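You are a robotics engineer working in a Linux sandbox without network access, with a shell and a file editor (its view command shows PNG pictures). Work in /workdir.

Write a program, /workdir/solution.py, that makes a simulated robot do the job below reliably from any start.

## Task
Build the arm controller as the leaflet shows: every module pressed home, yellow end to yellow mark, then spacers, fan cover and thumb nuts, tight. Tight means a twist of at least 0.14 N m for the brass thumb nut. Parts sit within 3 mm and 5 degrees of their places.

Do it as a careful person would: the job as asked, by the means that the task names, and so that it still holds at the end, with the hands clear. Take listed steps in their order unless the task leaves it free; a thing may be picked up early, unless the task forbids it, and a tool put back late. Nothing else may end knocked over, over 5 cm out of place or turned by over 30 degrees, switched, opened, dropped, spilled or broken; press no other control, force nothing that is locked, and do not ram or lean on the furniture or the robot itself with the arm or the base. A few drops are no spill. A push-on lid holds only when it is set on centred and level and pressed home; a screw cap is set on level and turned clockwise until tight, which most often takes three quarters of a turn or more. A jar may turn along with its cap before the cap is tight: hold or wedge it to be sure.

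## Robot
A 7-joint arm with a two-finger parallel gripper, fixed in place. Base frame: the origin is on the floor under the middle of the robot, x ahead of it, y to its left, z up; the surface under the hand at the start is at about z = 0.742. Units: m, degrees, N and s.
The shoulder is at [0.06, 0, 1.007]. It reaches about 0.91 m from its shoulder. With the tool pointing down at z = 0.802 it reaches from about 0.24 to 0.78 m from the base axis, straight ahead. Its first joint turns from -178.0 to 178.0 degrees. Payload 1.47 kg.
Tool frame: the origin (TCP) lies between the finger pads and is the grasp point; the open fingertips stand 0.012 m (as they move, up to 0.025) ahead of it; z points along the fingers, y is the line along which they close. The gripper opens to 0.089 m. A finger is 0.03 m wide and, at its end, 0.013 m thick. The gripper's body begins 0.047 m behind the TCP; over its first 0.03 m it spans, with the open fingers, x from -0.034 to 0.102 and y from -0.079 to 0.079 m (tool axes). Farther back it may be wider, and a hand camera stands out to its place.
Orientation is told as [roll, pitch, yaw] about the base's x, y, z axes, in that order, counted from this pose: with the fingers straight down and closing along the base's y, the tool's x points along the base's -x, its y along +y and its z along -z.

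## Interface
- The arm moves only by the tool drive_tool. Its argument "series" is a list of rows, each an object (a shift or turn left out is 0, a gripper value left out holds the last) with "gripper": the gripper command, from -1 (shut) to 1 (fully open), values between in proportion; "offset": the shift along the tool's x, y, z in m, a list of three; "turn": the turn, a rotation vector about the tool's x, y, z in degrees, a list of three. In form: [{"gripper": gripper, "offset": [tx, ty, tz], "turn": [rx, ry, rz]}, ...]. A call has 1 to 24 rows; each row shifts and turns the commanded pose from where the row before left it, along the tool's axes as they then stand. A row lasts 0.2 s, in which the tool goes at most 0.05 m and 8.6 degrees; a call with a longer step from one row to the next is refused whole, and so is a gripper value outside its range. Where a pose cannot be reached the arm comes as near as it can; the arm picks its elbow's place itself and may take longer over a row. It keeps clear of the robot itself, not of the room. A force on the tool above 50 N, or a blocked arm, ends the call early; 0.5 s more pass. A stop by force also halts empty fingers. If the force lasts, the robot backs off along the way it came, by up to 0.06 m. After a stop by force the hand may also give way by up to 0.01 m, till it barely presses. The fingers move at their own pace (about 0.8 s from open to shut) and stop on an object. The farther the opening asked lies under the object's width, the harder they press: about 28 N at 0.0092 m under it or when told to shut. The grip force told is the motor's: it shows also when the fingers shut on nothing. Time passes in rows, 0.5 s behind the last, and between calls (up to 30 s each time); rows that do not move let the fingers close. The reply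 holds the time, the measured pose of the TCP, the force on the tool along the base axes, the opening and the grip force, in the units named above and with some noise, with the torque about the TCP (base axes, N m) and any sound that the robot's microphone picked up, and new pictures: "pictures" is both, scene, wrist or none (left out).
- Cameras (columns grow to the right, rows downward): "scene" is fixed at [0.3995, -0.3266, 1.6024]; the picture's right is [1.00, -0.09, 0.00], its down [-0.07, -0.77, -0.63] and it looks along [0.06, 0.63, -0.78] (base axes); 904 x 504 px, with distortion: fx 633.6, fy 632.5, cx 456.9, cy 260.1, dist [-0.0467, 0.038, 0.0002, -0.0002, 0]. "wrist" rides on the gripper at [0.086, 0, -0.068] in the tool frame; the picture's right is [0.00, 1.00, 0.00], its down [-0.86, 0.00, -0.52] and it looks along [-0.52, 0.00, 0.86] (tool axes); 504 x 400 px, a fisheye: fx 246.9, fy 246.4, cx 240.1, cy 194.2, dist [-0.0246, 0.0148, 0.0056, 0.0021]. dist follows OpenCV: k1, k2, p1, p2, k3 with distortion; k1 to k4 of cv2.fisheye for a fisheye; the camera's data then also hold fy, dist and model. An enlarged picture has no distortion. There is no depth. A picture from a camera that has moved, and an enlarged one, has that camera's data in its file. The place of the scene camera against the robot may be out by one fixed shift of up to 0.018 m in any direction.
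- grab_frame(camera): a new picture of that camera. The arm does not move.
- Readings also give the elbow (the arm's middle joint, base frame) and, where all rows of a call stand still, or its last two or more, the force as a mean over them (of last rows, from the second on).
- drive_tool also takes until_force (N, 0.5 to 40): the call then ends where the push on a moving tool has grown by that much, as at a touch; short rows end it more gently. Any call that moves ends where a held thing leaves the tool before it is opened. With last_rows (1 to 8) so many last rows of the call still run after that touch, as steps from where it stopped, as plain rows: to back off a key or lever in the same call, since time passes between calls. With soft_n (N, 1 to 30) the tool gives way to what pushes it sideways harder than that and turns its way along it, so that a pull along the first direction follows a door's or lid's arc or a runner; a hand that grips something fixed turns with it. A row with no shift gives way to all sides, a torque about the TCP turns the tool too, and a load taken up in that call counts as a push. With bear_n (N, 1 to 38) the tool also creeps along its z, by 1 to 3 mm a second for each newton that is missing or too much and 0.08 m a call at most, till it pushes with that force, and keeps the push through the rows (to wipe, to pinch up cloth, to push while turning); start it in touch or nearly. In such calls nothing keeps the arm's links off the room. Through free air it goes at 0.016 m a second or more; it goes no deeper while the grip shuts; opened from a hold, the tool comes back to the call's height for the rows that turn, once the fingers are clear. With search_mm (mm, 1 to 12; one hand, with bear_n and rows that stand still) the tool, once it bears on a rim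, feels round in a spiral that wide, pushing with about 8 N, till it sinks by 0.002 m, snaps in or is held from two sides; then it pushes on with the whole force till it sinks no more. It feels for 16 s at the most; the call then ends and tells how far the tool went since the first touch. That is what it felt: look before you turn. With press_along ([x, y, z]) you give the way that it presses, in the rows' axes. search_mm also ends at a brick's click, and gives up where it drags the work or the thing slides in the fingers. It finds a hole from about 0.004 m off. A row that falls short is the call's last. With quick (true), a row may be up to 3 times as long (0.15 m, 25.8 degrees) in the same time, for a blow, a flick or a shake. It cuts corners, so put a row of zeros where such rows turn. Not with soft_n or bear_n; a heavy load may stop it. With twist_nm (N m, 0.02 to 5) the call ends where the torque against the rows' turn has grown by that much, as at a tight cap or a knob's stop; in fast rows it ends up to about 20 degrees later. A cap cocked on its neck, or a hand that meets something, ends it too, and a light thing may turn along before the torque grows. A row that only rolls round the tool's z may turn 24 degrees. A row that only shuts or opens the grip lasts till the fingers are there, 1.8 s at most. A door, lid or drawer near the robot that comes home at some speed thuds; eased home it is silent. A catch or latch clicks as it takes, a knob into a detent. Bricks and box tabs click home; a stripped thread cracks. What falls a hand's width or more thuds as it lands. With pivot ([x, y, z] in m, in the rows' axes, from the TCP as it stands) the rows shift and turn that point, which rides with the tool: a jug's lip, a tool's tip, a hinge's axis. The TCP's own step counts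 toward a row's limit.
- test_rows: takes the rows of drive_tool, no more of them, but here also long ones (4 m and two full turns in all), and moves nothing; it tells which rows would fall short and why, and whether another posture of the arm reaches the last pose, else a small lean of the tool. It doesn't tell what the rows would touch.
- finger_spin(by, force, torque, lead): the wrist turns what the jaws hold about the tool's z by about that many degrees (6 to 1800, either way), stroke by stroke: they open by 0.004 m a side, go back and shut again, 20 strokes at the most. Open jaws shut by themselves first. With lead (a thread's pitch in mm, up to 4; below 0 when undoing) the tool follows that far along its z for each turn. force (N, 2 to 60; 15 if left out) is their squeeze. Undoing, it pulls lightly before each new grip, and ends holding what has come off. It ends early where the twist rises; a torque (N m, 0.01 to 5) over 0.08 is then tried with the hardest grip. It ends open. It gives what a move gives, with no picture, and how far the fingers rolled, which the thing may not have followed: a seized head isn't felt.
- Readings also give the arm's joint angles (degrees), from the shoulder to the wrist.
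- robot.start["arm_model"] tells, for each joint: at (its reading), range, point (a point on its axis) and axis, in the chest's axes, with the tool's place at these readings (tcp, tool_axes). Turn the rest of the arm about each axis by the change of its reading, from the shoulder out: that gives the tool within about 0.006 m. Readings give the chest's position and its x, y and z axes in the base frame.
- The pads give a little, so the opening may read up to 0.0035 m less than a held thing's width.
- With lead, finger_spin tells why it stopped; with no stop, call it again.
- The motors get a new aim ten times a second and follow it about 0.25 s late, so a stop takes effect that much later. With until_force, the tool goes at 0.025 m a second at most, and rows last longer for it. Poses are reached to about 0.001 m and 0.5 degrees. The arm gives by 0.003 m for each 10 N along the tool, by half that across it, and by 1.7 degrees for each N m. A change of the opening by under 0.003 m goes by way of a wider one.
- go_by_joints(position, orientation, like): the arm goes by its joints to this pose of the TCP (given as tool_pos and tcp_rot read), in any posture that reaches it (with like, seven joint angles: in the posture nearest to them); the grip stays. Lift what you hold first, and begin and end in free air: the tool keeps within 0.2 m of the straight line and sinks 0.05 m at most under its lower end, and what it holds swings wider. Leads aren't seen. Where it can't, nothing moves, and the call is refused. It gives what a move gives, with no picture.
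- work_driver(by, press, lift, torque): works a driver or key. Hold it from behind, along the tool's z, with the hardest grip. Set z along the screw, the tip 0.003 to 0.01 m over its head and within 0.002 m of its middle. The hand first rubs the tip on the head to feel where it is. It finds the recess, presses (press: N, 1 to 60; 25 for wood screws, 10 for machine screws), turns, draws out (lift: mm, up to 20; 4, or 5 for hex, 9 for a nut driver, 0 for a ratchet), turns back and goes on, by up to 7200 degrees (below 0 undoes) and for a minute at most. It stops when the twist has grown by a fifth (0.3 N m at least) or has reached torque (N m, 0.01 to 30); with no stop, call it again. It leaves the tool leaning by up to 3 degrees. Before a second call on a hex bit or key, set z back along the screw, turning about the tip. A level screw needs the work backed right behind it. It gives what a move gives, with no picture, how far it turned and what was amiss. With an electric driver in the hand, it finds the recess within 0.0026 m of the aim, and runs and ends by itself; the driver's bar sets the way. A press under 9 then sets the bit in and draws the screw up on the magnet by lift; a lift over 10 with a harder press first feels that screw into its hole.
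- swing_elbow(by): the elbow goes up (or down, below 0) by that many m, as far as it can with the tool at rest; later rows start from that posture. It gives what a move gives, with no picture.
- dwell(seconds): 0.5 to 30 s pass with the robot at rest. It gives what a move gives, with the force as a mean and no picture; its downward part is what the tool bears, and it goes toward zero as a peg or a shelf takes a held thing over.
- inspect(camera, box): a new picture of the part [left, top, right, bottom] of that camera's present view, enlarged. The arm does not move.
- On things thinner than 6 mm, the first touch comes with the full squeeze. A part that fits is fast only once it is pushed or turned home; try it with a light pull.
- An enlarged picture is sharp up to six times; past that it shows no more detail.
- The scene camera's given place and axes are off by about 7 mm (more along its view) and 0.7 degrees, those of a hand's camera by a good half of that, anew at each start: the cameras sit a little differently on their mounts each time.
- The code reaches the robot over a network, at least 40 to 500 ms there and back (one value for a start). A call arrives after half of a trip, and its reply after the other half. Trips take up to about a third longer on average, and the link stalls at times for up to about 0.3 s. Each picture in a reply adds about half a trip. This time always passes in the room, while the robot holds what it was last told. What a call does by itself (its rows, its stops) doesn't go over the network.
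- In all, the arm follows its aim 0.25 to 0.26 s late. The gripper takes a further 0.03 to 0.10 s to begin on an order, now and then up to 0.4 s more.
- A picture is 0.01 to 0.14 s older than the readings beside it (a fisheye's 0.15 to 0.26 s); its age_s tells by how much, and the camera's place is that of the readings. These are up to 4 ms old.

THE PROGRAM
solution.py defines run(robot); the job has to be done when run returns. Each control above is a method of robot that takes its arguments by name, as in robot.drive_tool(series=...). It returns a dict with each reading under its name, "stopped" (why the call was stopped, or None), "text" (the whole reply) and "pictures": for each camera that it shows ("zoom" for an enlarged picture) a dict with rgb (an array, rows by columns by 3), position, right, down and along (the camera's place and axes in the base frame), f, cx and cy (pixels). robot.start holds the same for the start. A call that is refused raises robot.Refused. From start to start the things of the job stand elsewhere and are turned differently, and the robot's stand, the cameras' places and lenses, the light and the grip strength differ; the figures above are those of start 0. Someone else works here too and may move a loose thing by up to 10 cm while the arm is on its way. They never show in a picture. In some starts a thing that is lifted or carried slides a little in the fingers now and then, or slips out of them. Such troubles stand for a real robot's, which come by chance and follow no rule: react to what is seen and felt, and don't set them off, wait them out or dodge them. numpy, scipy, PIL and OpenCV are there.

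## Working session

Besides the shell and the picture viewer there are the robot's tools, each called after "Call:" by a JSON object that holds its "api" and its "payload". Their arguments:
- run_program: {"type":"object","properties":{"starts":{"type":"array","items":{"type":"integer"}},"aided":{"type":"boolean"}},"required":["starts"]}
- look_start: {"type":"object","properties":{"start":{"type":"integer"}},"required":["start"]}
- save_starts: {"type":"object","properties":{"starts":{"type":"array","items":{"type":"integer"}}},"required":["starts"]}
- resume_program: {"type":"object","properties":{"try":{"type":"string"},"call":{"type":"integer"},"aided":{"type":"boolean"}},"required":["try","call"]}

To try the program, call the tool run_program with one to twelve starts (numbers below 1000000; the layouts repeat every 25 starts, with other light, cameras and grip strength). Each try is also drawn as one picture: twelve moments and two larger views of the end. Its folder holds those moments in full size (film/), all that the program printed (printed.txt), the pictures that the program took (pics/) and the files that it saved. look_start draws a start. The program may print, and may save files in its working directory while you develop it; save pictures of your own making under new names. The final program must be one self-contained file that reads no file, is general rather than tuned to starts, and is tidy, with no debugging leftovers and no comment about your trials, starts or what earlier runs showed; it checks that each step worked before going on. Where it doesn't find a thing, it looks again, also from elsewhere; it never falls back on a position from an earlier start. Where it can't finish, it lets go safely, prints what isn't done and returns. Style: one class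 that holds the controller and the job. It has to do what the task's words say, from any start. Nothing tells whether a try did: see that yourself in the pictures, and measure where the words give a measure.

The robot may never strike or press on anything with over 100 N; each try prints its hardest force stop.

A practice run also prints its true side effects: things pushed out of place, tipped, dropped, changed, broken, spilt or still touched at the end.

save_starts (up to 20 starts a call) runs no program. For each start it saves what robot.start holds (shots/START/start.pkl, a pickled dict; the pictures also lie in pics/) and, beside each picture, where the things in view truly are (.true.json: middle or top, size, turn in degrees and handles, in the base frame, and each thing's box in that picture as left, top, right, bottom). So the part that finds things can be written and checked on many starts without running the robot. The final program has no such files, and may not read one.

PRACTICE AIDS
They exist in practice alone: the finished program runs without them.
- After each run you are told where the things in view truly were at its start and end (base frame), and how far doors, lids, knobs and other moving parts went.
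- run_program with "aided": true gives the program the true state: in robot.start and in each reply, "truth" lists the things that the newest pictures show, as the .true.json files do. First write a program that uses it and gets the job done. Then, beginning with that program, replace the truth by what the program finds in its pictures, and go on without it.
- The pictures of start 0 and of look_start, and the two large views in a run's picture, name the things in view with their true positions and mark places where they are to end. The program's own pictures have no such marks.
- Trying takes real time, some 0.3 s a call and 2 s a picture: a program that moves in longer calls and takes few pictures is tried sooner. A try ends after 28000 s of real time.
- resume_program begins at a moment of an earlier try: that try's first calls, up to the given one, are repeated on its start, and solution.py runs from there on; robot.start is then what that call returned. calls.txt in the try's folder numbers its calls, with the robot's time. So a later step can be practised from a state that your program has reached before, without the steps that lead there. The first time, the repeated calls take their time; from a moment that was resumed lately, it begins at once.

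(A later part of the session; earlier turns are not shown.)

```bash
cd /workdir; cat dev/src/h_job*
```

```text
    # ------------------------------------------------------------ the job

    def fetch(self, shape):
        """Picks up a part of this shape so that it can be set on its seat, moving or righting it first if need be."""
        for _ in range(6):
            part = self.locate(shape)
            plan = self.plan_fitting(part)
            if plan is not None:
                self.pick(part, plan)
                return
            plan = None if shape is COVER else self.plan_moving(part)
            self.pick(*((part, plan) if plan else self.plan_clearing(part)))
            self.put_down()
        raise RuntimeError(f'the {shape.name} could not be brought into a pose to fit it from')

    def height_over(self, seat):
        return (self.tool @ self.held.grip)[2, 3] - seat[2, 3]

    def measure_grip(self):
        """Looks whether the part has slid down in the fingers, and allows for it."""
        held, pose = self.held, self.tool @ self.held.grip
        view = self.look(apply(pose, held.kind.middle), 240 if held.kind is COVER else 70)
        self.check_grip()
        frame = shift(*(apply(pose, held.kind.middle) - self.tool[:3, 3])) @ self.tool
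        fits = [self.fit([view], held.kind, shift(z=-slide) @ pose, (0.5, 0.3, 1 if slide else 0.3, 0.3, 2, 0.5),
                         (1.2, 0.8, 0.5, 0.4), shift(z=-slide) @ frame) for slide in (0, 2.5, 5, 7.5)]
        seen, _, quality = max(fits, key=itemgetter(2))
        if quality > fits[0][2] + 0.06:
            held.grip = shift(z=pose[2, 3] - seen[2, 3]) @ held.grip

    def hover(self, seat, height):
        """Brings the held part over its seat, that far above it, and centres it there."""
        self.travel(shift(z=max(height + 20, self.table + CARRY_HEIGHT - seat[2, 3])) @ seat @ inv(self.held.grip))
        self.measure_grip()
        goal = shift(z=height) @ seat @ inv(self.held.grip)
        touched = self.follow([goal], until_force=2.5)
        for _ in range(3):
            if touched:
                self.follow([shift(z=3) @ self.aim], until_force=4)
            self.check_grip()
            touched = self.settle(goal, (1, 1, 0), 0.3)
            if not touched:
                break

    def sink(self, seat, force):
        """Lowers the held part until it bears that force, feeling for the way in if it stops short."""
        self.follow([shift(z=-self.height_over(seat) - 3 - force / 2) @ self.aim], until_force=force)
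        if self.height_over(seat) > 1.5 and not self.clicked:
            self.feel(seat, force)
        self.check_grip()
        if abs(self.height_over(seat)) > 5:
            raise RuntimeError(f'the {self.held.kind.name} does not go home')

    def feel(self, seat, force):
        """Moves the held part round in a small spiral until it finds its way in."""
        self.call('drive_tool', series=[{}] * 3, bear_n=max(10, force), search_mm=3)
        self.aim = self.tool
        if not self.clicked and norm((self.tool @ self.held.grip - seat)[:2, 3]) > 3:
            raise RuntimeError(f'the {self.held.kind.name} has slid off its seat')

    def holds(self):
        """Whether the held part withstands a light pull."""
        start = self.tool
        self.aim = start
        stop = self.follow([shift(z=4) @ start], until_force=2.5)
        self.follow([start], until_force=4)
        self.check_grip()
        return bool(stop)

    def press_home(self, seat):
        """Presses the held module in until it snaps, and on until it goes no deeper."""
        self.sink(seat, 20)
        if not self.clicked:
            self.feel(seat, 25)
        if not self.clicked and not (abs(self.height_over(seat)) < 1.5 and self.holds()):
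            raise RuntimeError(f'the {self.held.kind.name} does not hold')
        for _ in range(5):
            height = self.height_over(seat)
            stop = self.follow([shift(z=-8) @ self.aim], until_force=15)
            if self.force > 20 or stop and self.height_over(seat) > height - 0.7:
                break
        self.follow([self.tool])

    def start_thread(self, seat):
        """Turns the held nut onto its stud and checks that the thread has caught."""
        self.follow([shift(z=-self.height_over(seat)) @ self.aim], until_force=2)
        self.call('drive_tool', series=[{'turn': [0, 0, 15]}] * 17, bear_n=3)
        if not self.holds():
            raise RuntimeError('the nut did not catch its thread')

    def tighten(self):
        """Runs the nut down its stud until it is tight."""
        rolled, tight = 0, False
        for _ in range(7):
            reply = self.call('finger_spin', by=1440, force=20, torque=NUT_TWIST, lead=1)
            self.aim, rolled = self.tool, rolled + abs(reply['fingers rolled'])
            tight = 'torque asked' in (reply['stopped'] or '')
            if tight or self.gap < 4:
                break
        if rolled < 3 * 360 or not tight:
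            self.unscrew()
            raise RuntimeError('the nut did not run down its stud')

    def unscrew(self):
        """Takes the nut off its stud again, or leaves it loose there."""
        for _ in range(3):
            stop = self.call('finger_spin', by=-1440, force=20, torque=2 * NUT_TWIST, lead=-1)['stopped']
            self.aim = self.tool
            if 'come off' in (stop or '') or self.gap < 4:
                return
        self.let_go(Z * 50)
        self.lose(NUT)

    def set_on(self, shape):
        """Sets the held part on its seat, in whichever of its like turns suits the arm best; gives its pose."""
        ends = list(self.seats(shape, self.held.grip, self.obstacles()))
        if not ends:
            raise RuntimeError(f'the seat of the {shape.name} is out of reach')
        seat = min(ends, key=lambda end: abs(end.joints[6] - self.joints[6]) - 40 * min(end.room, 14)).pose
        on_studs = shape in (SPACER, COVER, NUT)
        self.hover(seat, self.board[2, 3] + (STUD_TOP if on_studs else SOCKET_TOP) + 3 - seat[2, 3])
        self.clicked = False
        if shape is NUT:
            self.start_thread(seat)
        elif on_studs:
            self.sink(seat, 6)
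        else:
            self.press_home(seat)
        return seat

    def fit_part(self, shape):
        """Fetches one part, makes it fast on its seat and lets go."""
        self.fetch(shape)
        seat = self.seat if self.on_its_stud() else self.set_on(shape)
        if shape is NUT:
            self.tighten()
        self.fitted.append(Record(kind=shape, pose=seat))
        self.needed.pop(0)
        self.let_go(Z * 50)

    def free_hand(self):
        """Raises the hand clear of the work, and puts down what it still holds."""
        held = self.held
        rise = self.table + CARRY_HEIGHT + (75 if held and self.gap > 4 else 35) - self.tool[2, 3]
        if held and (self.gap <= 4 or rise > 0 and self.follow([shift(z=rise) @ self.aim], until_force=20)):
            self.grip(max(self.gap, held.width) + 7)
            self.lose(held.kind)
        if self.held:
            held.tolerance = FULL_GAP
            self.check_grip()
            self.put_down()
        elif self.tool[2, 3] < self.table + CARRY_HEIGHT + 35:
            self.follow([shift(z=self.table + CARRY_HEIGHT + 35 - self.tool[2, 3]) @ self.aim], until_force=20)

    def persist(self, action, *arguments):
        """Carries out the action, and tries anew, looking from other sides, whenever something goes wrong."""
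        for attempt, swerve in enumerate((0, 0, 20, -20, 40, -40) * 2):
            self.swerve = swerve
            try:
                if attempt:
                    self.free_hand()
                action(*arguments)
                return
            except self.mishaps as trouble:
                print(f'Trying again: {trouble}.')
        raise LookupError('too many attempts have failed')

    def survey(self):
        self.find_board()
        for tile in self.tiles:
            self.look_over(tile, span=260)
        self.board_views = self.picture_board()

    def take_step(self, step, shape):
        """Fits the part of this step of the leaflet and looks at the result; a nut is known by its twist."""
        if len(self.fitted) == step:
            self.fit_part(shape)
        views = self.picture_board()
        if shape is not NUT and not self.seated(self.fitted[step], views):
            self.needed.insert(0, self.fitted.pop().kind)
            self.upset.append(shape)
            raise RuntimeError(f'the {shape.name} is not seen on its seat')
        self.board_views = views

    def assemble(self):
        self.persist(self.survey)
        for step, (shape, place) in enumerate(PLACES):
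            self.seat, self.last_seen = self.board @ shift(*place), self.board[:3, 3]
            self.persist(self.take_step, step, shape)

    def withdraw(self):
        """Leaves the hand empty and well above the work."""
        for _ in range(3):
            with suppress(*self.mishaps):
                self.free_hand()
        with suppress(*self.mishaps):
            if self.held is not None:
                self.follow([shift(z=self.table - self.tool[2, 3]) @ self.aim], until_force=2.5)
                self.let_go(Z * 50)
            self.follow([shift(z=max(0, self.table + 200 - self.tool[2, 3])) @ self.aim])

    def work(self):
        try:
            self.assemble()
        except (LookupError, *self.mishaps) as trouble:
            print(f'Giving up: {trouble}.')
        self.withdraw()
        if self.needed:
            print('Not fitted:', ', '.join(shape.name for shape in self.needed))
        else:
            print('The controller is built.')


def run(robot):
    Assembler(robot).work()
```

```bash
cd /workdir; cat dev/src/a_head.py; cat dev/src/c_robot.py; cat tmp/n2.py; cat tmp/f.sh; cat dev/nuts.py
```

```text
"""Builds the arm controller: modules, spacers, fan cover and thumb nuts.

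Lengths are in mm and angles in degrees. A pose is a 4 x 4 matrix in the base frame.
"""
from contextlib import suppress
from itertools import groupby, product
from operator import attrgetter, itemgetter
from types import SimpleNamespace as Record

import cv2
import numpy as np
from numpy.linalg import inv, norm
from scipy import ndimage
from scipy.optimize import differential_evolution
from scipy.spatial.transform import Rotation

X, Y, Z = np.eye(3)


def altered(record, **changes):
    return Record(**{**vars(record), **changes})


# ---------------------------------------------------------------- geometry

def shift(x=0.0, y=0.0, z=0.0):
    pose = np.eye(4)
    pose[:3, 3] = x, y, z
    return pose


def turn(axis, angle):
    pose = np.eye(4)
    pose[:3, :3] = cv2.Rodrigues(np.radians(angle) * np.asarray(axis, float))[0]
    return pose


def motion(step):
    """The pose for a shift and a rotation vector, given as six numbers."""
    return shift(*step[:3]) @ turn(step[3:], 1)


def difference(start, end):
    """The shift and rotation vector from one pose to another, in the axes of the first."""
    between = inv(start) @ end
    return np.r_[between[:3, 3], Rotation.from_matrix(between[:3, :3]).as_rotvec(degrees=True)]


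def apply(pose, points):
    return np.asarray(points, float) @ pose[:3, :3].T + pose[:3, 3]


def wrap(angle):
    return (angle + 180) % 360 - 180


def heading(vector):
    return np.degrees(np.arctan2(vector[1], vector[0]))


def hand(yaw, tilt=0.0):
    """Fingers down and camera toward yaw; a positive tilt raises the camera's side."""
    return turn(Z, yaw) @ turn(X, 180) @ turn(Y, tilt)


def fingertip(gap):
    """How far the fingertips stand ahead of the TCP at this opening."""
    return np.sqrt(55 ** 2 - (gap / 2 - 8.5) ** 2) - 29.7


def prism(outline, low, high, colour):
    """An upright convex solid: its corners and the planes that bound it."""
    sides = np.roll(outline, -1, 0) - outline
    normals = np.c_[sides[:, 1], -sides[:, 0]] / norm(sides, axis=1)[:, None]
    walls = np.c_[normals, np.zeros(len(outline)), -(normals * outline).sum(1)]
    corners = np.array([np.c_[outline, np.full(len(outline), z)] for z in (low, high)])
    return Record(corners=corners, planes=np.r_[walls, [[0, 0, 1, -high], [0, 0, -1, low]]],
                  low=low, high=high, colour=colour, round=len(outline) > 4)


def block(x, y, length, width, low, high, colour=None, angle=0):
    square = np.array([[1, 1], [-1, 1], [-1, -1], [1, -1]]) * [length / 2, width / 2]
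    return prism(square @ turn(Z, angle)[:2, :2].T + [x, y], low, high, colour)


def rod(x, y, diameter, low, high, colour=None):
    angles = np.radians(np.arange(0, 360, 15))
    return prism(np.c_[np.cos(angles), np.sin(angles)] * diameter / 2 + [x, y], low, high, colour)


def region(pose, low, high):
    """The six planes of a box that spans low to high in the given frame."""
    planes = np.r_[np.c_[np.eye(3), -np.array(high, float)], np.c_[-np.eye(3), low]]
    return planes @ inv(pose)


def skin(low, high, spacing):
    """Points on the surface of a box."""
    axes = [np.linspace(a, b, int(np.ceil((b - a) / spacing)) + 1) for a, b in zip(low, high)]
    points = np.array(list(product(*axes)))
    return points[((points == low) | (points == high)).any(1)]


def bounds(solids):
    """The lowest and the highest corner of the box round the solids."""
    corners = np.concatenate([solid.corners.reshape(-1, 3) for solid in solids])
    return corners.min(0), corners.max(0)


def largest(mask):
    """The largest connected patch of a mask, without specks and slits."""
    labels, _ = ndimage.label(ndimage.binary_closing(ndimage.binary_opening(mask)))
    return labels == 1 + np.bincount(labels.ravel(), minlength=2)[1:].argmax()


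def middle(thing):
    return apply(thing.pose, thing.kind.middle)


def hidden(points, eye, bodies):
    """Which points are hidden from the eye by convex bodies, each given by its planes."""
    result = np.zeros(len(points), bool)
    for planes in bodies:
        start = points @ planes[:, :3].T + planes[:, 3] + 0.12
        slope = (eye - points) @ planes[:, :3].T + 1e-9
        crossing = -start / slope
        result |= np.where(slope > 0, crossing, 1).min(1) > np.where(slope < 0, crossing, 0).max(1)
    return result


class Assembler:
    """The robot's controller and the job."""

    def __init__(self, robot):
        self.robot = robot
        start = robot.start
        model, chest = start['arm_model'], np.array(start['chest axes']).T
        origin = 1000 * np.array(start['chest position'])
        self.rest_joints, self.joint_range = np.array(model['at']), np.array(model['range'])
        self.joint_points = 1000 * np.array(model['point']) @ chest.T + origin
        self.joint_axes = np.array(model['axis']) @ chest.T
        self.joint_axes /= norm(self.joint_axes, axis=1)[:, None]
        self.rest_tool = shift(*(1000 * chest @ model['tcp'] + origin))
        self.rest_tool[:3, :3] = Rotation.from_matrix(chest @ np.array(model['tool_axes']).T).as_matrix()
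        self.shoulder = self.joint_points[1]
        self.read(start)
        self.aim = self.tool
        self.fisheye = self.view(start['pictures']['wrist'])
        self.mount = inv(self.tool) @ self.fisheye.camera
        self.table = TABLE
        self.board = None
        self.mat = None
        self.furniture = []
        self.tiles = []
        self.board_views = []
        self.needed = [shape for shape, _ in PLACES]
        self.parts = []
        self.fitted = []
        self.upset = []
        self.held = None
        self.clicked = False
        self.dropped = False
        self.last_seen = None
        self.seat = None
        self.swerve = 0
        self.mishaps = (RuntimeError, ValueError, cv2.error, robot.Refused)

    # ------------------------------------------------------------ readings and plain moves

    def read(self, reply):
        self.tool = shift(*(1000 * np.array(reply['tool_pos'])))
        self.tool[:3, :3] = Rotation.from_euler('xyz', reply['tcp_rot'], degrees=True).as_matrix()
        self.tool = self.tool @ hand(180)
        self.gap = 1000 * reply['finger_gap']
        self.force = norm(reply['wrist_force'])
        self.joints = np.array(reply['joint angles'])

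    def call(self, name, **arguments):
        reply = getattr(self.robot, name)(**arguments)
        if 'tool_pos' in reply:
            self.read(reply)
        self.clicked = self.clicked or any(sound in reply['text'] for sound in ('snap', 'click'))
        return reply

    def follow(self, poses, step=45.0, pause=0, **options):
        """Drives through the poses in straight lines; gives the reason if it was stopped."""
        rows, route = [], [self.aim]
        for goal in poses:
            start, whole = route[-1], difference(route[-1], goal)
            count = int(max(norm(whole[:3]) / step, norm(whole[3:]) / 8)) + 1
            route += [start @ motion(whole * (k + 1) / count) for k in range(count)]
        for before, after in zip(route, route[1:]):
            row = difference(before, after)
            rows.append({'offset': (row[:3] / 1000).tolist(), 'turn': row[3:].tolist()})
        rows += [{}] * pause
        for first in range(0, len(rows), 24):
            reply = self.call('drive_tool', series=rows[first:first + 24], **options)
            self.aim = route[min(first + 24, len(route) - 1)]
            if reply['stopped'] or 'out of reach' in reply['text']:
                self.aim = self.tool
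                return reply['stopped'] or 'out of reach'
        return None

    def move(self, *poses, **options):
        stop = self.follow(poses, **options)
        if stop:
            raise RuntimeError(f'a move ended early: {stop}')

    def settle(self, goal, axes, tolerance):
        """Corrects, along these base axes, what the joints' friction leaves between the hand and its goal.

        Gives the reason if it was stopped.
        """
        for _ in range(6):
            miss = (goal - self.tool)[:3, 3] * axes
            if norm(miss) < tolerance:
                break
            stop = self.follow([shift(*miss) @ self.aim], pause=1, until_force=5)
            if stop:
                return stop
        return None

    def grip(self, gap):
        self.call('drive_tool', series=[{'gripper': float(np.clip(gap / FULL_GAP * 2 - 1, -1, 1))}])

    def jump(self, joints, goal):
        angles = Rotation.from_matrix((goal @ inv(hand(180)))[:3, :3]).as_euler('xyz', degrees=True)
        stop = self.call('go_by_joints', position=(goal[:3, 3] / 1000).tolist(),
                         orientation=angles.tolist(), like=joints.tolist())['stopped']
        self.aim = self.tool if stop else goal
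        if stop:
            raise RuntimeError(f'a move ended early: {stop}')

    # ------------------------------------------------------------ reach and clearance

    def forward(self, joints):
        """The tool's pose at these joint angles, with a point and the axis of each joint."""
        pose, points, axes = np.eye(4), [], []
        for point, axis, angle in zip(self.joint_points, self.joint_axes, joints - self.rest_joints):
            points.append(apply(pose, point))
            axes.append(pose[:3, :3] @ axis)
            link = turn(axis, angle)
            link[:3, 3] = point - link[:3, :3] @ point
            pose = pose @ link
        return pose @ self.rest_tool, np.array(points), np.array(axes)

    def spare_reach(self, tool):
        """How far the wrist is from being too near the shoulder or too far from it."""
        shoulder = apply(inv(tool), self.shoulder)
        distance = np.hypot(norm(shoulder[:2]) - 76, shoulder[2] + 247)
        return min(distance - 172, 640 - distance)

    def posture(self, goal, near=None):
        """Joint angles, elbow up and well inside their range, that reach the pose, or None."""
        if self.spare_reach(goal) < 0:
            return None
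        if near is None:
            joints = np.array([heading(apply(goal, [0, 0, -290]) - self.shoulder), 25, 0, 105, 0, 50, 0])
            between = inv(self.forward(joints)[0]) @ goal
            joints[6] = heading([between[0, 0] + between[1, 1], between[1, 0] - between[0, 1]])
        else:
            joints = near.copy()
        ease = np.array([1, 1, 0.25, 1, 0.6, 1, 1])
        for _ in range(25):
            pose, points, axes = self.forward(joints)
            miss = difference(pose, goal)
            error = np.r_[pose[:3, :3] @ miss[:3], pose[:3, :3] @ miss[3:] * 5]
            if norm(error) < 0.3:
                spare = np.minimum(joints - self.joint_range[:, 0], self.joint_range[:, 1] - joints)
                return joints if (spare > [12, 12, 12, 5, 12, 12, 12]).all() and joints[3] > 35 else None
            slopes = np.r_[np.radians(np.cross(axes, pose[:3, 3] - points).T), 5 * axes.T] * ease
            change = ease * (slopes.T @ np.linalg.solve(slopes @ slopes.T + 0.01 * np.eye(6), error))
            joints += change / max(1, np.abs(change).max() / 25)
        return None

    def assembly(self):
        """The planes of the board and of what is fitted to it."""
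        things = [] if self.board is None else [Record(kind=BOARD, pose=self.board)] + self.fitted
        return [region(thing.pose, *box) for thing in things for box in thing.kind.boxes]

    def obstacles(self, without=None):
        """The planes of all that is known to stand about; the table comes last."""
        boxes = self.assembly() + [region(part.pose, *box) for part in self.parts for box in part.kind.boxes
                                   if part is not without and part.trust > DOUBTFUL]
        column = region(shift(*self.shoulder), (-90, -90, -400), (90, 90, 100))
        table = region(shift(z=self.table), (-2000, -2000, -500), (2000, 2000, 0))
        return np.array(boxes + self.furniture + [column, table])

    def clearance(self, tool, gap, obstacles, load=None):
        """The least distance from the hand, and the points it carries, to the obstacles."""
        finger = FINGER + [0, gap / 2, fingertip(gap)]
        points = [HAND, finger, finger * [1, -1, 1]] + ([] if load is None else [load])
        points = apply(tool, np.concatenate(points))
        low, high = points.min(0), points.max(0)
        normals, offsets = obstacles[..., :3], obstacles[..., 3]
        least = (normals @ (low + high) / 2 - np.abs(normals) @ (high - low) / 2 + offsets).max(1)
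        near = least < 30
        if not near.any():
            return 30.0
        return min(30.0, (normals[near] @ points.T + offsets[near][..., None]).max(1).min())

    def passable(self, start, end, obstacles, load, margin):
        """Whether the straight way between two postures keeps the margin from all obstacles."""
        for share in np.linspace(0, 1, int(np.abs(end - start).max() / 3) + 2)[1:]:
            tool = self.forward(start + share * (end - start))[0]
            if self.clearance(tool, self.gap, obstacles, load) < margin:
                return False
        return True

    def route(self, goal):
        """Postures that lead from here to the goal round the leaflet and over the work, or None."""
        start, end = self.joints, self.posture(goal)
        if end is None:
            return None
        load = None if self.held is None else apply(self.held.grip, self.held.kind.skin)
        obstacles = self.obstacles()
        margin = min(12, *(self.clearance(pose, self.gap, obstacles, load) - 3 for pose in (self.tool, goal)))

        def aside(joints, rise, inward):
            pose = self.forward(joints)[0]
            way = (self.shoulder - pose[:3, 3]) * [1, 1, 0]
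            return self.posture(shift(*(way / norm(way) * inward + Z * rise)) @ pose, joints)

        detours = [(0, 0), (25, 0), (60, 0), (30, 60), (100, 60), (60, 130), (140, 130), (100, 220), (220, 100)]
        for detour in detours:
            halfway, first, last = (aside(joints, *detour) for joints in ((start + end) / 2, start, end))
            for stops in [[halfway], [first], [last], [first, last]] if any(detour) else [[]]:
                way = [start] + stops + [end]
                if all(stop is not None for stop in stops) and all(
                        self.passable(a, b, obstacles, load, margin) for a, b in zip(way, way[1:])):
                    return way
        return None

    def travel(self, goal):
        """Takes the hand to a pose in free air, gently if it holds a part."""
        way = self.route(goal)
        if way is None:
            raise RuntimeError('no free way was found')
        for start, end in zip(way, way[1:]):
            stop = goal if end is way[-1] else self.forward(end)[0]
            if self.held is None:
                self.jump(end, stop)
            else:
                shares = np.linspace(0, 1, int(np.abs(end - start).max() / 15) + 2)[1:-1]
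                self.move(*(self.forward(start + share * (end - start))[0] for share in shares), stop, step=40)

    # ------------------------------------------------------------ pictures

    @staticmethod
    def view(picture):
        camera = shift(*(1000 * np.array(picture['position'])))
        axes = np.array([picture['right'], picture['down'], picture['along']]).T
        camera[:3, :3] = Rotation.from_matrix(axes).as_matrix()
        return Record(rgb=picture['rgb'], camera=camera, model=picture.get('model'), dist=picture.get('dist'),
                      focal=np.array([picture['f'], picture.get('fy', picture['f'])]),
                      centre=np.array([picture['cx'], picture['cy']]))

    @staticmethod
    def project(view, points, camera=None):
        """The pixels at which base-frame points appear."""
        local = apply(inv(view.camera if camera is None else camera), points)
        plane = local[..., :2] / np.maximum(local[..., 2:], 1e-3)
        if view.dist is not None:
            radius = np.maximum(norm(plane, axis=-1, keepdims=True), 1e-9)
            if view.model == 'fisheye':
                angle = np.arctan(radius)
                plane = plane * angle / radius * np.polyval([*view.dist[::-1], 1], angle ** 2)
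            else:
                plane = plane * np.polyval([view.dist[1], view.dist[0], 1], radius ** 2)
        return plane * view.focal + view.centre

    def fingers(self):
        """The fingers as bodies that may hide things from the camera."""
        inner, tip = self.gap / 2, fingertip(self.gap)
        return [region(self.tool @ turn(Z, side), *box) for side in (0, 180)
                for box in (((-17, inner - 0.3, tip - 42), (17, inner + 14, tip + 1)),
                            ((-15, inner, tip - 75), (15, inner + 32, tip - 38)))]

    def look(self, point=None, span=None, settle=True):
        """A picture from the hand at rest: all it sees, or a patch that wide round a point."""
        if settle:
            self.call('dwell', seconds=0.5)
        camera = self.tool @ self.mount
        if point is None:
            picture = self.call('grab_frame', camera='wrist')['pictures']['wrist']
        else:
            half = max(42, self.fisheye.focal[0] * np.arctan(span / 2 / norm(point - camera[:3, 3])))
            pixel = self.project(self.fisheye, point, camera)
            box = np.clip([pixel - half, pixel + half], 0, self.fisheye.rgb.shape[1::-1])
            picture = self.call('inspect', camera='wrist', box=box.astype(int).ravel().tolist())['pictures']['zoom']
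        return altered(self.view(picture), tool=self.tool, camera=camera, fingers=self.fingers(),
                       assembly=np.array(self.assembly()))

    def facing(self, point, distance, yaw, tilt, off):
        """The pose whose camera sees the point at that distance, so many degrees off the tool's z."""
        sight = self.mount[:3, 3] + distance * turn(Y, -off)[:3, 2]
        return shift(*point) @ hand(yaw, tilt) @ shift(*-sight)

    def go_and_look(self, point, distance, span, yaws, tilts=(10, 25, 40, -10), off=12):
        """Looks at the point from the first free place that has a clear sight of it, from farther off if need be."""
        obstacles = self.obstacles()
        for farther, aside, tilt, yaw in product((1, 1.2, 1.45), (0, 20, -20), tilts, yaws):
            pose = self.facing(point, farther * distance, yaw + aside + self.swerve, tilt, off)
            blind = hidden(point[None], (pose @ self.mount)[:3, 3], self.furniture)[0]
            if not blind and self.clearance(pose, self.gap, obstacles) > 15 and self.route(pose):
                with suppress(self.robot.Refused):
                    self.travel(pose)
                    return self.look(point, span)
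        return None
import sys,re; sys.path.insert(0,'/workdir/dev')
from data import *
R=[]
for run in sorted(glob.glob('/workdir/runs/0[123][0-9]_*')):
    if run[-12:-9]<'019' and '/01' in run and not '/019' in run: continue
    try: lines=open(run+'/trace.txt').read().split('\n')
    except OSError: continue
    sp=[]
    for l in lines:
        if l.startswith('# ====='): sp=[]
        if 'finger_spin by=1440' in l: sp.append(l)
        if l.startswith('# screwed') and sp:
            z=eval(l[l.index('['):])[2]; R.append((z,run[14:],sp)); sp=[]
z=np.array([r[0] for r in R]); print(len(z),np.percentile(z,[0,5,25,50,75,95,100]))
for r in sorted(R)[:7]+sorted(R)[-3:]:
    print(r[0],r[1])
    for l in r[2]: print('   ',re.sub(r'finger_spin.*lead=1|the twist at the wrist rose to the','',l)[:200])
f () 
{ 
    python dev/tr.py $1 $2 $3 | grep -v "# support\|# fit pick\|# check\|# seen\|=====" | sed 's/np.float64//g; s/a move ended early: //; s/; the commanded pose.*//' | cut -c1-190 | head -${4:-30};
    echo
}
"""Practice only: spacers, cover and nuts alone, each nut dropped once over its stud."""
from inj import *
import inj
PLACES[:]=PLACES[11:]+PLACES[:11]
class Nuts(Inject):
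    def persist(s,action,*args):
        if not args: s.why=[]; return Dev.persist(s,action)
        step,shape=args; t0=len(s.tr.log)
        if step>8: raise LookupError('nuts done')
        s.mode=mode='hover' if shape is NUT else None; s.why=[]; ok=False
        try: Dev.persist(s,action,*args); ok=True
        finally:
            s.tr.note('RESULT',step,shape.name,mode,ok,s.why); s.stats.append((bool(mode),ok))
            if not ok or len(s.why)>bool(mode): real_print(step,shape.name,mode,'ok' if ok else 'FAILED',s.why[bool(mode):][:6],f'calls {t0}-{len(s.tr.log)}')
def run(robot): dev.run(robot,Nuts)
```

```bash
cd /workdir; cat dev/src/g_grasp.py; grep -n "NUT" dev/src/b_things.py
```

```text
    # ------------------------------------------------------------ picking up and putting down

    def room(self, tool, gap, obstacles, back):
        """What a pose and the straight way back from it have to spare, from obstacles and in the arm's reach."""
        way = [shift(*(share * back)) @ tool for share in (0, 0.3, 1)]
        return min(4 * self.clearance(tool, gap, obstacles[-1:]) - 4, *(self.spare_reach(pose) / 2 for pose in way),
                   *(self.clearance(pose, gap, obstacles[:-1]) for pose in way))

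    def reachable(self, tool, back):
        start, end = self.posture(shift(*back) @ tool), self.posture(tool)
        return start is not None and end is not None and abs(end - start).max() < 45

    def fitting_grips(self, shape):
        """The poses of a part in the hand in which it can be set on the board."""
        along, height, across = shape.hold
        return [inv(shift(along, 0, height + fingertip(shape.width)) @ hand(across + yaw))
                for yaw in range(0, 360, 15 if not shape.turns else 90 if shape is COVER else 180)]

    def seats(self, shape, grip, obstacles):
        """The hand's poses that put the held part on its seat, each with its clearance and posture."""
        for yaw in range(0, 360, 360 // shape.turns if shape.turns else 20):
            pose = self.seat @ turn(Z, yaw)
            room = self.room(pose @ inv(grip), shape.width + 6, obstacles, Z * 50)
            joints = self.posture(pose @ inv(grip))
            if room > 1 and self.reachable(pose @ inv(grip), Z * 50) and (shape is not NUT or joints[6] < -100):
                yield Record(pose=pose, room=room, joints=joints)

    def plan_fitting(self, part):
        """The best grasp from which the part can go straight to its seat, or None."""
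        shape, back, obstacles, plans = part.kind, 50 * part.pose[:3, 2], self.obstacles(part), []
        for grip, play in product(self.fitting_grips(shape) if back[2] > 44 else [], (10, 6)):
            tool = part.pose @ inv(grip)
            room = self.room(tool, shape.width + play, obstacles, back)
            if room > 2 and self.reachable(tool, back):
                wrist = self.posture(tool)[6]
                ends = [end.joints[6] for end in self.seats(shape, grip, obstacles)] if shape.turns else [wrist]
                plans += [Record(kind=shape, tool=inv(grip), grip=grip, width=shape.width, opening=shape.width + play,
                                 widest=shape.width + 2, tolerance=2, back=back, rest=np.eye(4), final=np.eye(4),
                                 cost=abs(wrist - self.joints[6]) + abs(end - wrist) - 40 * min(room, 10) - 30 * play)
                          for end in ends]
        return min(plans, key=attrgetter('cost'), default=None)

    @staticmethod
    def ways_to_turn(part):
        """Each side from which the fingers can close on the part, with each way in which it can then come to lie."""
        shape, pose = part.kind, part.pose
        if shape.turns:
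            lines = [pose[:3, 0], pose[:3, 1]]
        elif abs(pose[2, 2]) > 0.9:
            lines = [turn(Z, yaw)[:3, 0] for yaw in range(0, 180, 45)]
        else:
            lines = [np.cross(Z, pose[:3, 2])]
        for line, side in product(lines + [pose[:3, 2]] * (shape is not SPACER), (90, -90)):
            yaw = heading(line) + side
            heights, ends = toppling(shape, pose, hand(yaw)[:3, 1])
            for end in np.unique(ends) if abs(line[2]) < 0.6 else []:
                final, basin = turn(hand(yaw)[:3, 1], end) @ pose, wrap(end) + wrap(np.flatnonzero(ends == end) - end)
                lean = np.degrees(np.arccos(np.clip(abs(final[2, 2]) if shape is SPACER else final[2, 2], -1, 1)))
                if abs(basin).min() < 100:
                    yield Record(yaw=yaw, slope=100 * abs(line[2]), falls=heights - heights[end], lean=lean,
                                 final=grounded(shape, final), basin=(basin.min(), basin.max()))

    def try_grasp(self, part, way, stance, obstacles):
        """The grasp for one way to turn the part with the hand in this stance, and what it costs.

        The stance tells how far the part is turned before it is put down, how the hand is tilted, askew and
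        rolled when it takes it, how high and how far along the fingertips stand, and how steeply they come down.
        """
        turned, tilt, skew, roll, raised, offset, steep = stance
        shape, pose, centre = part.kind, part.pose, shift(*middle(part))
        tips = hand(way.yaw) @ shift(offset) @ turn(Y, tilt)
        tips[2, 3] = apply(pose, shape.corners)[:, 2].min() - centre[2, 3] + raised + 16 * abs(np.sin(np.radians(tilt)))
        askew = centre @ turn(Z, skew) @ turn(hand(way.yaw)[:3, 0], roll)
        overlap, widths = 15, []
        for frame in (centre, askew):
            along, across, ahead = apply(inv(frame @ tips) @ pose, shape.edges[0]).T
            depth = np.minimum(15 - abs(along), -ahead)
            overlap = min(overlap, *((depth - 2.5 * (face.max() - face)).max() for face in (across, -across)))
            widths.append(2 * abs(across).max())
        width, opening = widths[0], widths[1] + 7
        square = tips @ shift(z=-fingertip(width))
        tool = askew @ square
        back = -50 * (tool @ turn(Y, -steep * tilt))[:3, 2]
        room = min(self.room(tool, opening, obstacles, back), self.clearance(tool, width, obstacles[:-1]) + 1,
                   2 * (overlap - 3))
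        grip, rest = inv(centre @ square) @ pose, grounded(shape, turn(tips[:3, 1], turned) @ pose)
        drop = max(0, 1.5 - self.clearance(shift(z=self.table) @ rest @ inv(grip), width, obstacles[-1:]))
        fall, later = drop + way.falls[round(turned) % 360], tilt + turned
        risk = 4 * max(0, 12 - abs(turned - np.array(way.basin)).min()) + 4 * max(0, later - 55, -35 - later)
        cost = (abs(stance) @ [0, 0.3, 0.6, 1.5, 1, 0.3, 1] + 0.2 * abs(later) + width / 2 + way.slope + way.lean
                + 12 * fall + risk - 6 * min(room, 8) - 60 * min(room, 2))
        return Record(kind=shape, tool=inv(pose) @ tool, grip=grip, width=width, opening=opening, back=back, rest=rest,
                      final=way.final, widest=max(widths) + 3, tolerance=max(width - 5, 9),
                      room=room, cost=cost, fall=fall)

    def plan_moving(self, part):
        """The best grasp by which the part can be put down elsewhere, as nearly upright as can be; or None."""
        obstacles = self.obstacles(part)

        def best_grasp(way):
            best = differential_evolution(lambda stance: self.try_grasp(part, way, stance, obstacles).cost,
                                          [way.basin] + STANCES, popsize=7, maxiter=40, tol=0, polish=False)
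            return self.try_grasp(part, way, best.x, obstacles)

        def rank(way):
            return np.searchsorted([15, 60, 120], way.lean)

        for _, ways in groupby(sorted(self.ways_to_turn(part), key=rank), rank):
            for plan in sorted(map(best_grasp, ways), key=attrgetter('cost')):
                if (plan.room > -0.5 and plan.fall < 7 and self.reachable(part.pose @ plan.tool, plan.back)
                        and any(self.landings(plan, obstacles))):
                    return plan
        return None

    def plan_clearing(self, part):
        """For a part that cannot be grasped: a neighbour to move out of the fingers' way, and the grasp for it."""
        near = [other for other in self.parts if other is not part and other.kind is not COVER
                and other.trust > SURE and norm(other.spot - part.spot) < 70]
        for other in sorted(near, key=lambda other: norm(other.spot - part.spot)):
            neighbour = self.examine(other.spot, other.kind)
            self.parts = [seen for seen in self.parts if seen is neighbour or norm(seen.spot - part.spot) > 14] + [part]
            plan = neighbour and self.plan_moving(neighbour)
            if plan:
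                return neighbour, plan
        raise RuntimeError(f'there is no way to grasp the {part.kind.name}')

    def pick(self, part, plan):
        """Checks from just above that the part is still there, takes it and lifts it.

        A nut that has fallen onto its own stud and caught the thread is held where it is.
        """
        shape = part.kind
        self.travel(shift(*plan.back) @ part.pose @ plan.tool)
        self.grip(plan.opening)
        view = self.look(middle(part), 260 if shape is COVER else 110)
        lean = 0.01 if part.pose[2, 2] > 0.9999 else 3
        pose = self.fit(part.views + [view], shape, part.pose, (1, 1, 1, lean, lean, 3), (1.5, 1, 0.6, 0.4))[0]
        (met, lacking), (before, lacked) = (self.support(seen, shape, pose) for seen in (view, part.views[0]))
        if met / (met + lacking + 1) < 0.4 * before / (before + lacked + 1):
            self.upset.append(shape)
            raise RuntimeError(f'the {shape.name} is not where it was')
        tool = pose @ plan.tool
        self.move(shift(*(plan.back / 2)) @ tool)
        if not self.follow([tool], until_force=5, pause=2):
            self.settle(tool, (1, 1, 1), 1.3)
        elif self.tool[2, 3] > tool[2, 3] + 2:
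            self.upset.append(shape)
            self.move(shift(*plan.back) @ self.aim)
            raise RuntimeError(f'the fingers met something on their way to the {shape.name}')
        self.grip(0)
        self.forget(part)
        miss = difference(self.tool, tool)
        self.held = altered(plan, grip=shift(miss[0], 0, miss[2]) @ plan.grip, width=self.gap, origin=pose)
        gripped = plan.width - plan.tolerance < self.gap < plan.widest
        if gripped and self.on_its_stud() and self.holds():
            return
        if not gripped or self.follow([shift(z=10) @ self.aim], until_force=12):
            self.let_go(plan.back)
            self.lose(shape)
            raise RuntimeError(f'the {shape.name} did not come up in the fingers as it should')
        self.move(shift(*(plan.back * [1, 1, 0] + Z * (CARRY_HEIGHT - 10))) @ self.aim, step=20)
        self.check_grip()

    def on_its_stud(self):
        """Whether the fingers hold a nut that sits on the stud it is meant for."""
        offset = (self.tool @ self.held.grip - self.seat)[:3, 3]
        return self.held.kind is NUT and norm(offset[:2]) < 4 and offset[2] < 11

    def check_grip(self):
        if abs(self.gap - self.held.width) > self.held.tolerance or self.gap < 4:
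            raise RuntimeError(f'the {self.held.kind.name} has slipped')

    def lose(self, shape):
        """Notes that a part lies somewhere under the hand, in whatever way."""
        self.upset.append(shape)
        self.held, self.dropped, self.last_seen = None, True, np.r_[self.tool[:2, 3], self.table]

    def let_go(self, back):
        """Opens the fingers a little and draws them back."""
        self.grip(max(self.gap, self.held.width) + 7)
        self.held = None
        self.move(shift(*(back / 5)) @ self.aim, shift(*back) @ self.aim, step=15)

    def free_spots(self):
        """Places on the mat with room round them, in easy reach and well away from its edge, the nearest first."""
        (left, front), (right, back) = self.mat
        columns, rows = np.arange(left + 50, right - 50, 12), np.arange(front + 35, back, 12)
        cells = np.array(list(product(columns, rows, [-BOARD_HEIGHT])))
        spots, obstacles = apply(self.board, cells), self.obstacles()[:-1]
        room = (obstacles[..., :3] @ (spots + Z * 2).T + obstacles[..., 3:]).max(1).min(0)
        cost = (norm(spots - self.tool[:3, 3], axis=1) / 20 - np.minimum(room, 60)
                + np.maximum(front + 100 - cells[:, 1], 0) / 3
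                + np.maximum(abs(norm(spots[:, :2], axis=1) - 490) - 130, 0))
        return spots[np.argsort(cost)]

    def landings(self, held, obstacles):
        """Where a part that is held in this way can be put down; first the places from which it can be fitted."""
        outward = heading(held.rest[:3, 2] + 0.2 * np.cross(Z, (held.rest @ inv(held.grip))[:3, 1]))
        sides = (0, 45, -45, 90, -90, 135, -135, 180)
        for choosy, spot, side in product((True, False), self.free_spots()[:600:5], sides):
            place = shift(*spot) @ turn(Z, heading(spot) - outward + side)
            landing = self.landing(held, place @ held.rest, place @ held.final)
            if (self.clearance(landing.tool, held.width + 7, obstacles[:-1]) > 8
                    and self.reachable(landing.tool, Z * CARRY_HEIGHT)
                    and self.room(shift(z=10) @ landing.tool, held.width + 7, obstacles, landing.back) > 5
                    and not (choosy and held.final[2, 2] > 0.97 and self.plan_fitting(landing) is None)):
                yield landing

    @staticmethod
    def landing(held, pose, final):
        """A part that is let go in one pose and comes to lie in another, with the hand's pose and its way back."""
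        tool = pose @ inv(held.grip)
        return Record(kind=held.kind, pose=final, trust=1.0, spot=apply(final, held.kind.middle), suspects=[held.kind],
                      views=[], tool=tool, back=50 * (Z - tool[:3, 2]) / norm(Z - tool[:3, 2]))

    def put_down(self):
        """Sets the held part on a free spot of the mat; the cover goes back to where it was."""
        held = self.held
        if held.kind is COVER:
            landings = [self.landing(held, held.origin, held.origin)]
        else:
            landings = self.landings(held, self.obstacles())
        landing = next((landing for landing in landings if self.route(shift(z=CARRY_HEIGHT) @ landing.tool)), None)
        if landing is None:
            raise RuntimeError(f'there is no room to put the {held.kind.name} down')
        self.travel(shift(z=CARRY_HEIGHT) @ landing.tool)
        self.move(shift(z=25) @ landing.tool, step=20)
        self.check_grip()
        self.follow([shift(z=-8) @ landing.tool], until_force=2.5)
        self.last_seen = landing.spot
        self.upset.append(held.kind)
        self.parts.append(landing)
        if self.tool[2, 3] > landing.tool[2, 3] + 13:
            raise RuntimeError(f'something lies where the {held.kind.name} was to go')
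        self.let_go(landing.back)
112:NUT = kind('thumb nut', [rod(0, 0, 12.8, 0, 3, 'brass'), rod(0, 0, 21.5, 3, 12, 'brass')]
120:KINDS = [RED, PURPLE, POWER, RADIO, PROCESSOR, RELAY, PLUG, SPACER, COVER, NUT]
149:          + [(NUT, (u, v, COVER_TOP)) for u, v in STUDS])
152:NUT_TWIST = 0.22
```

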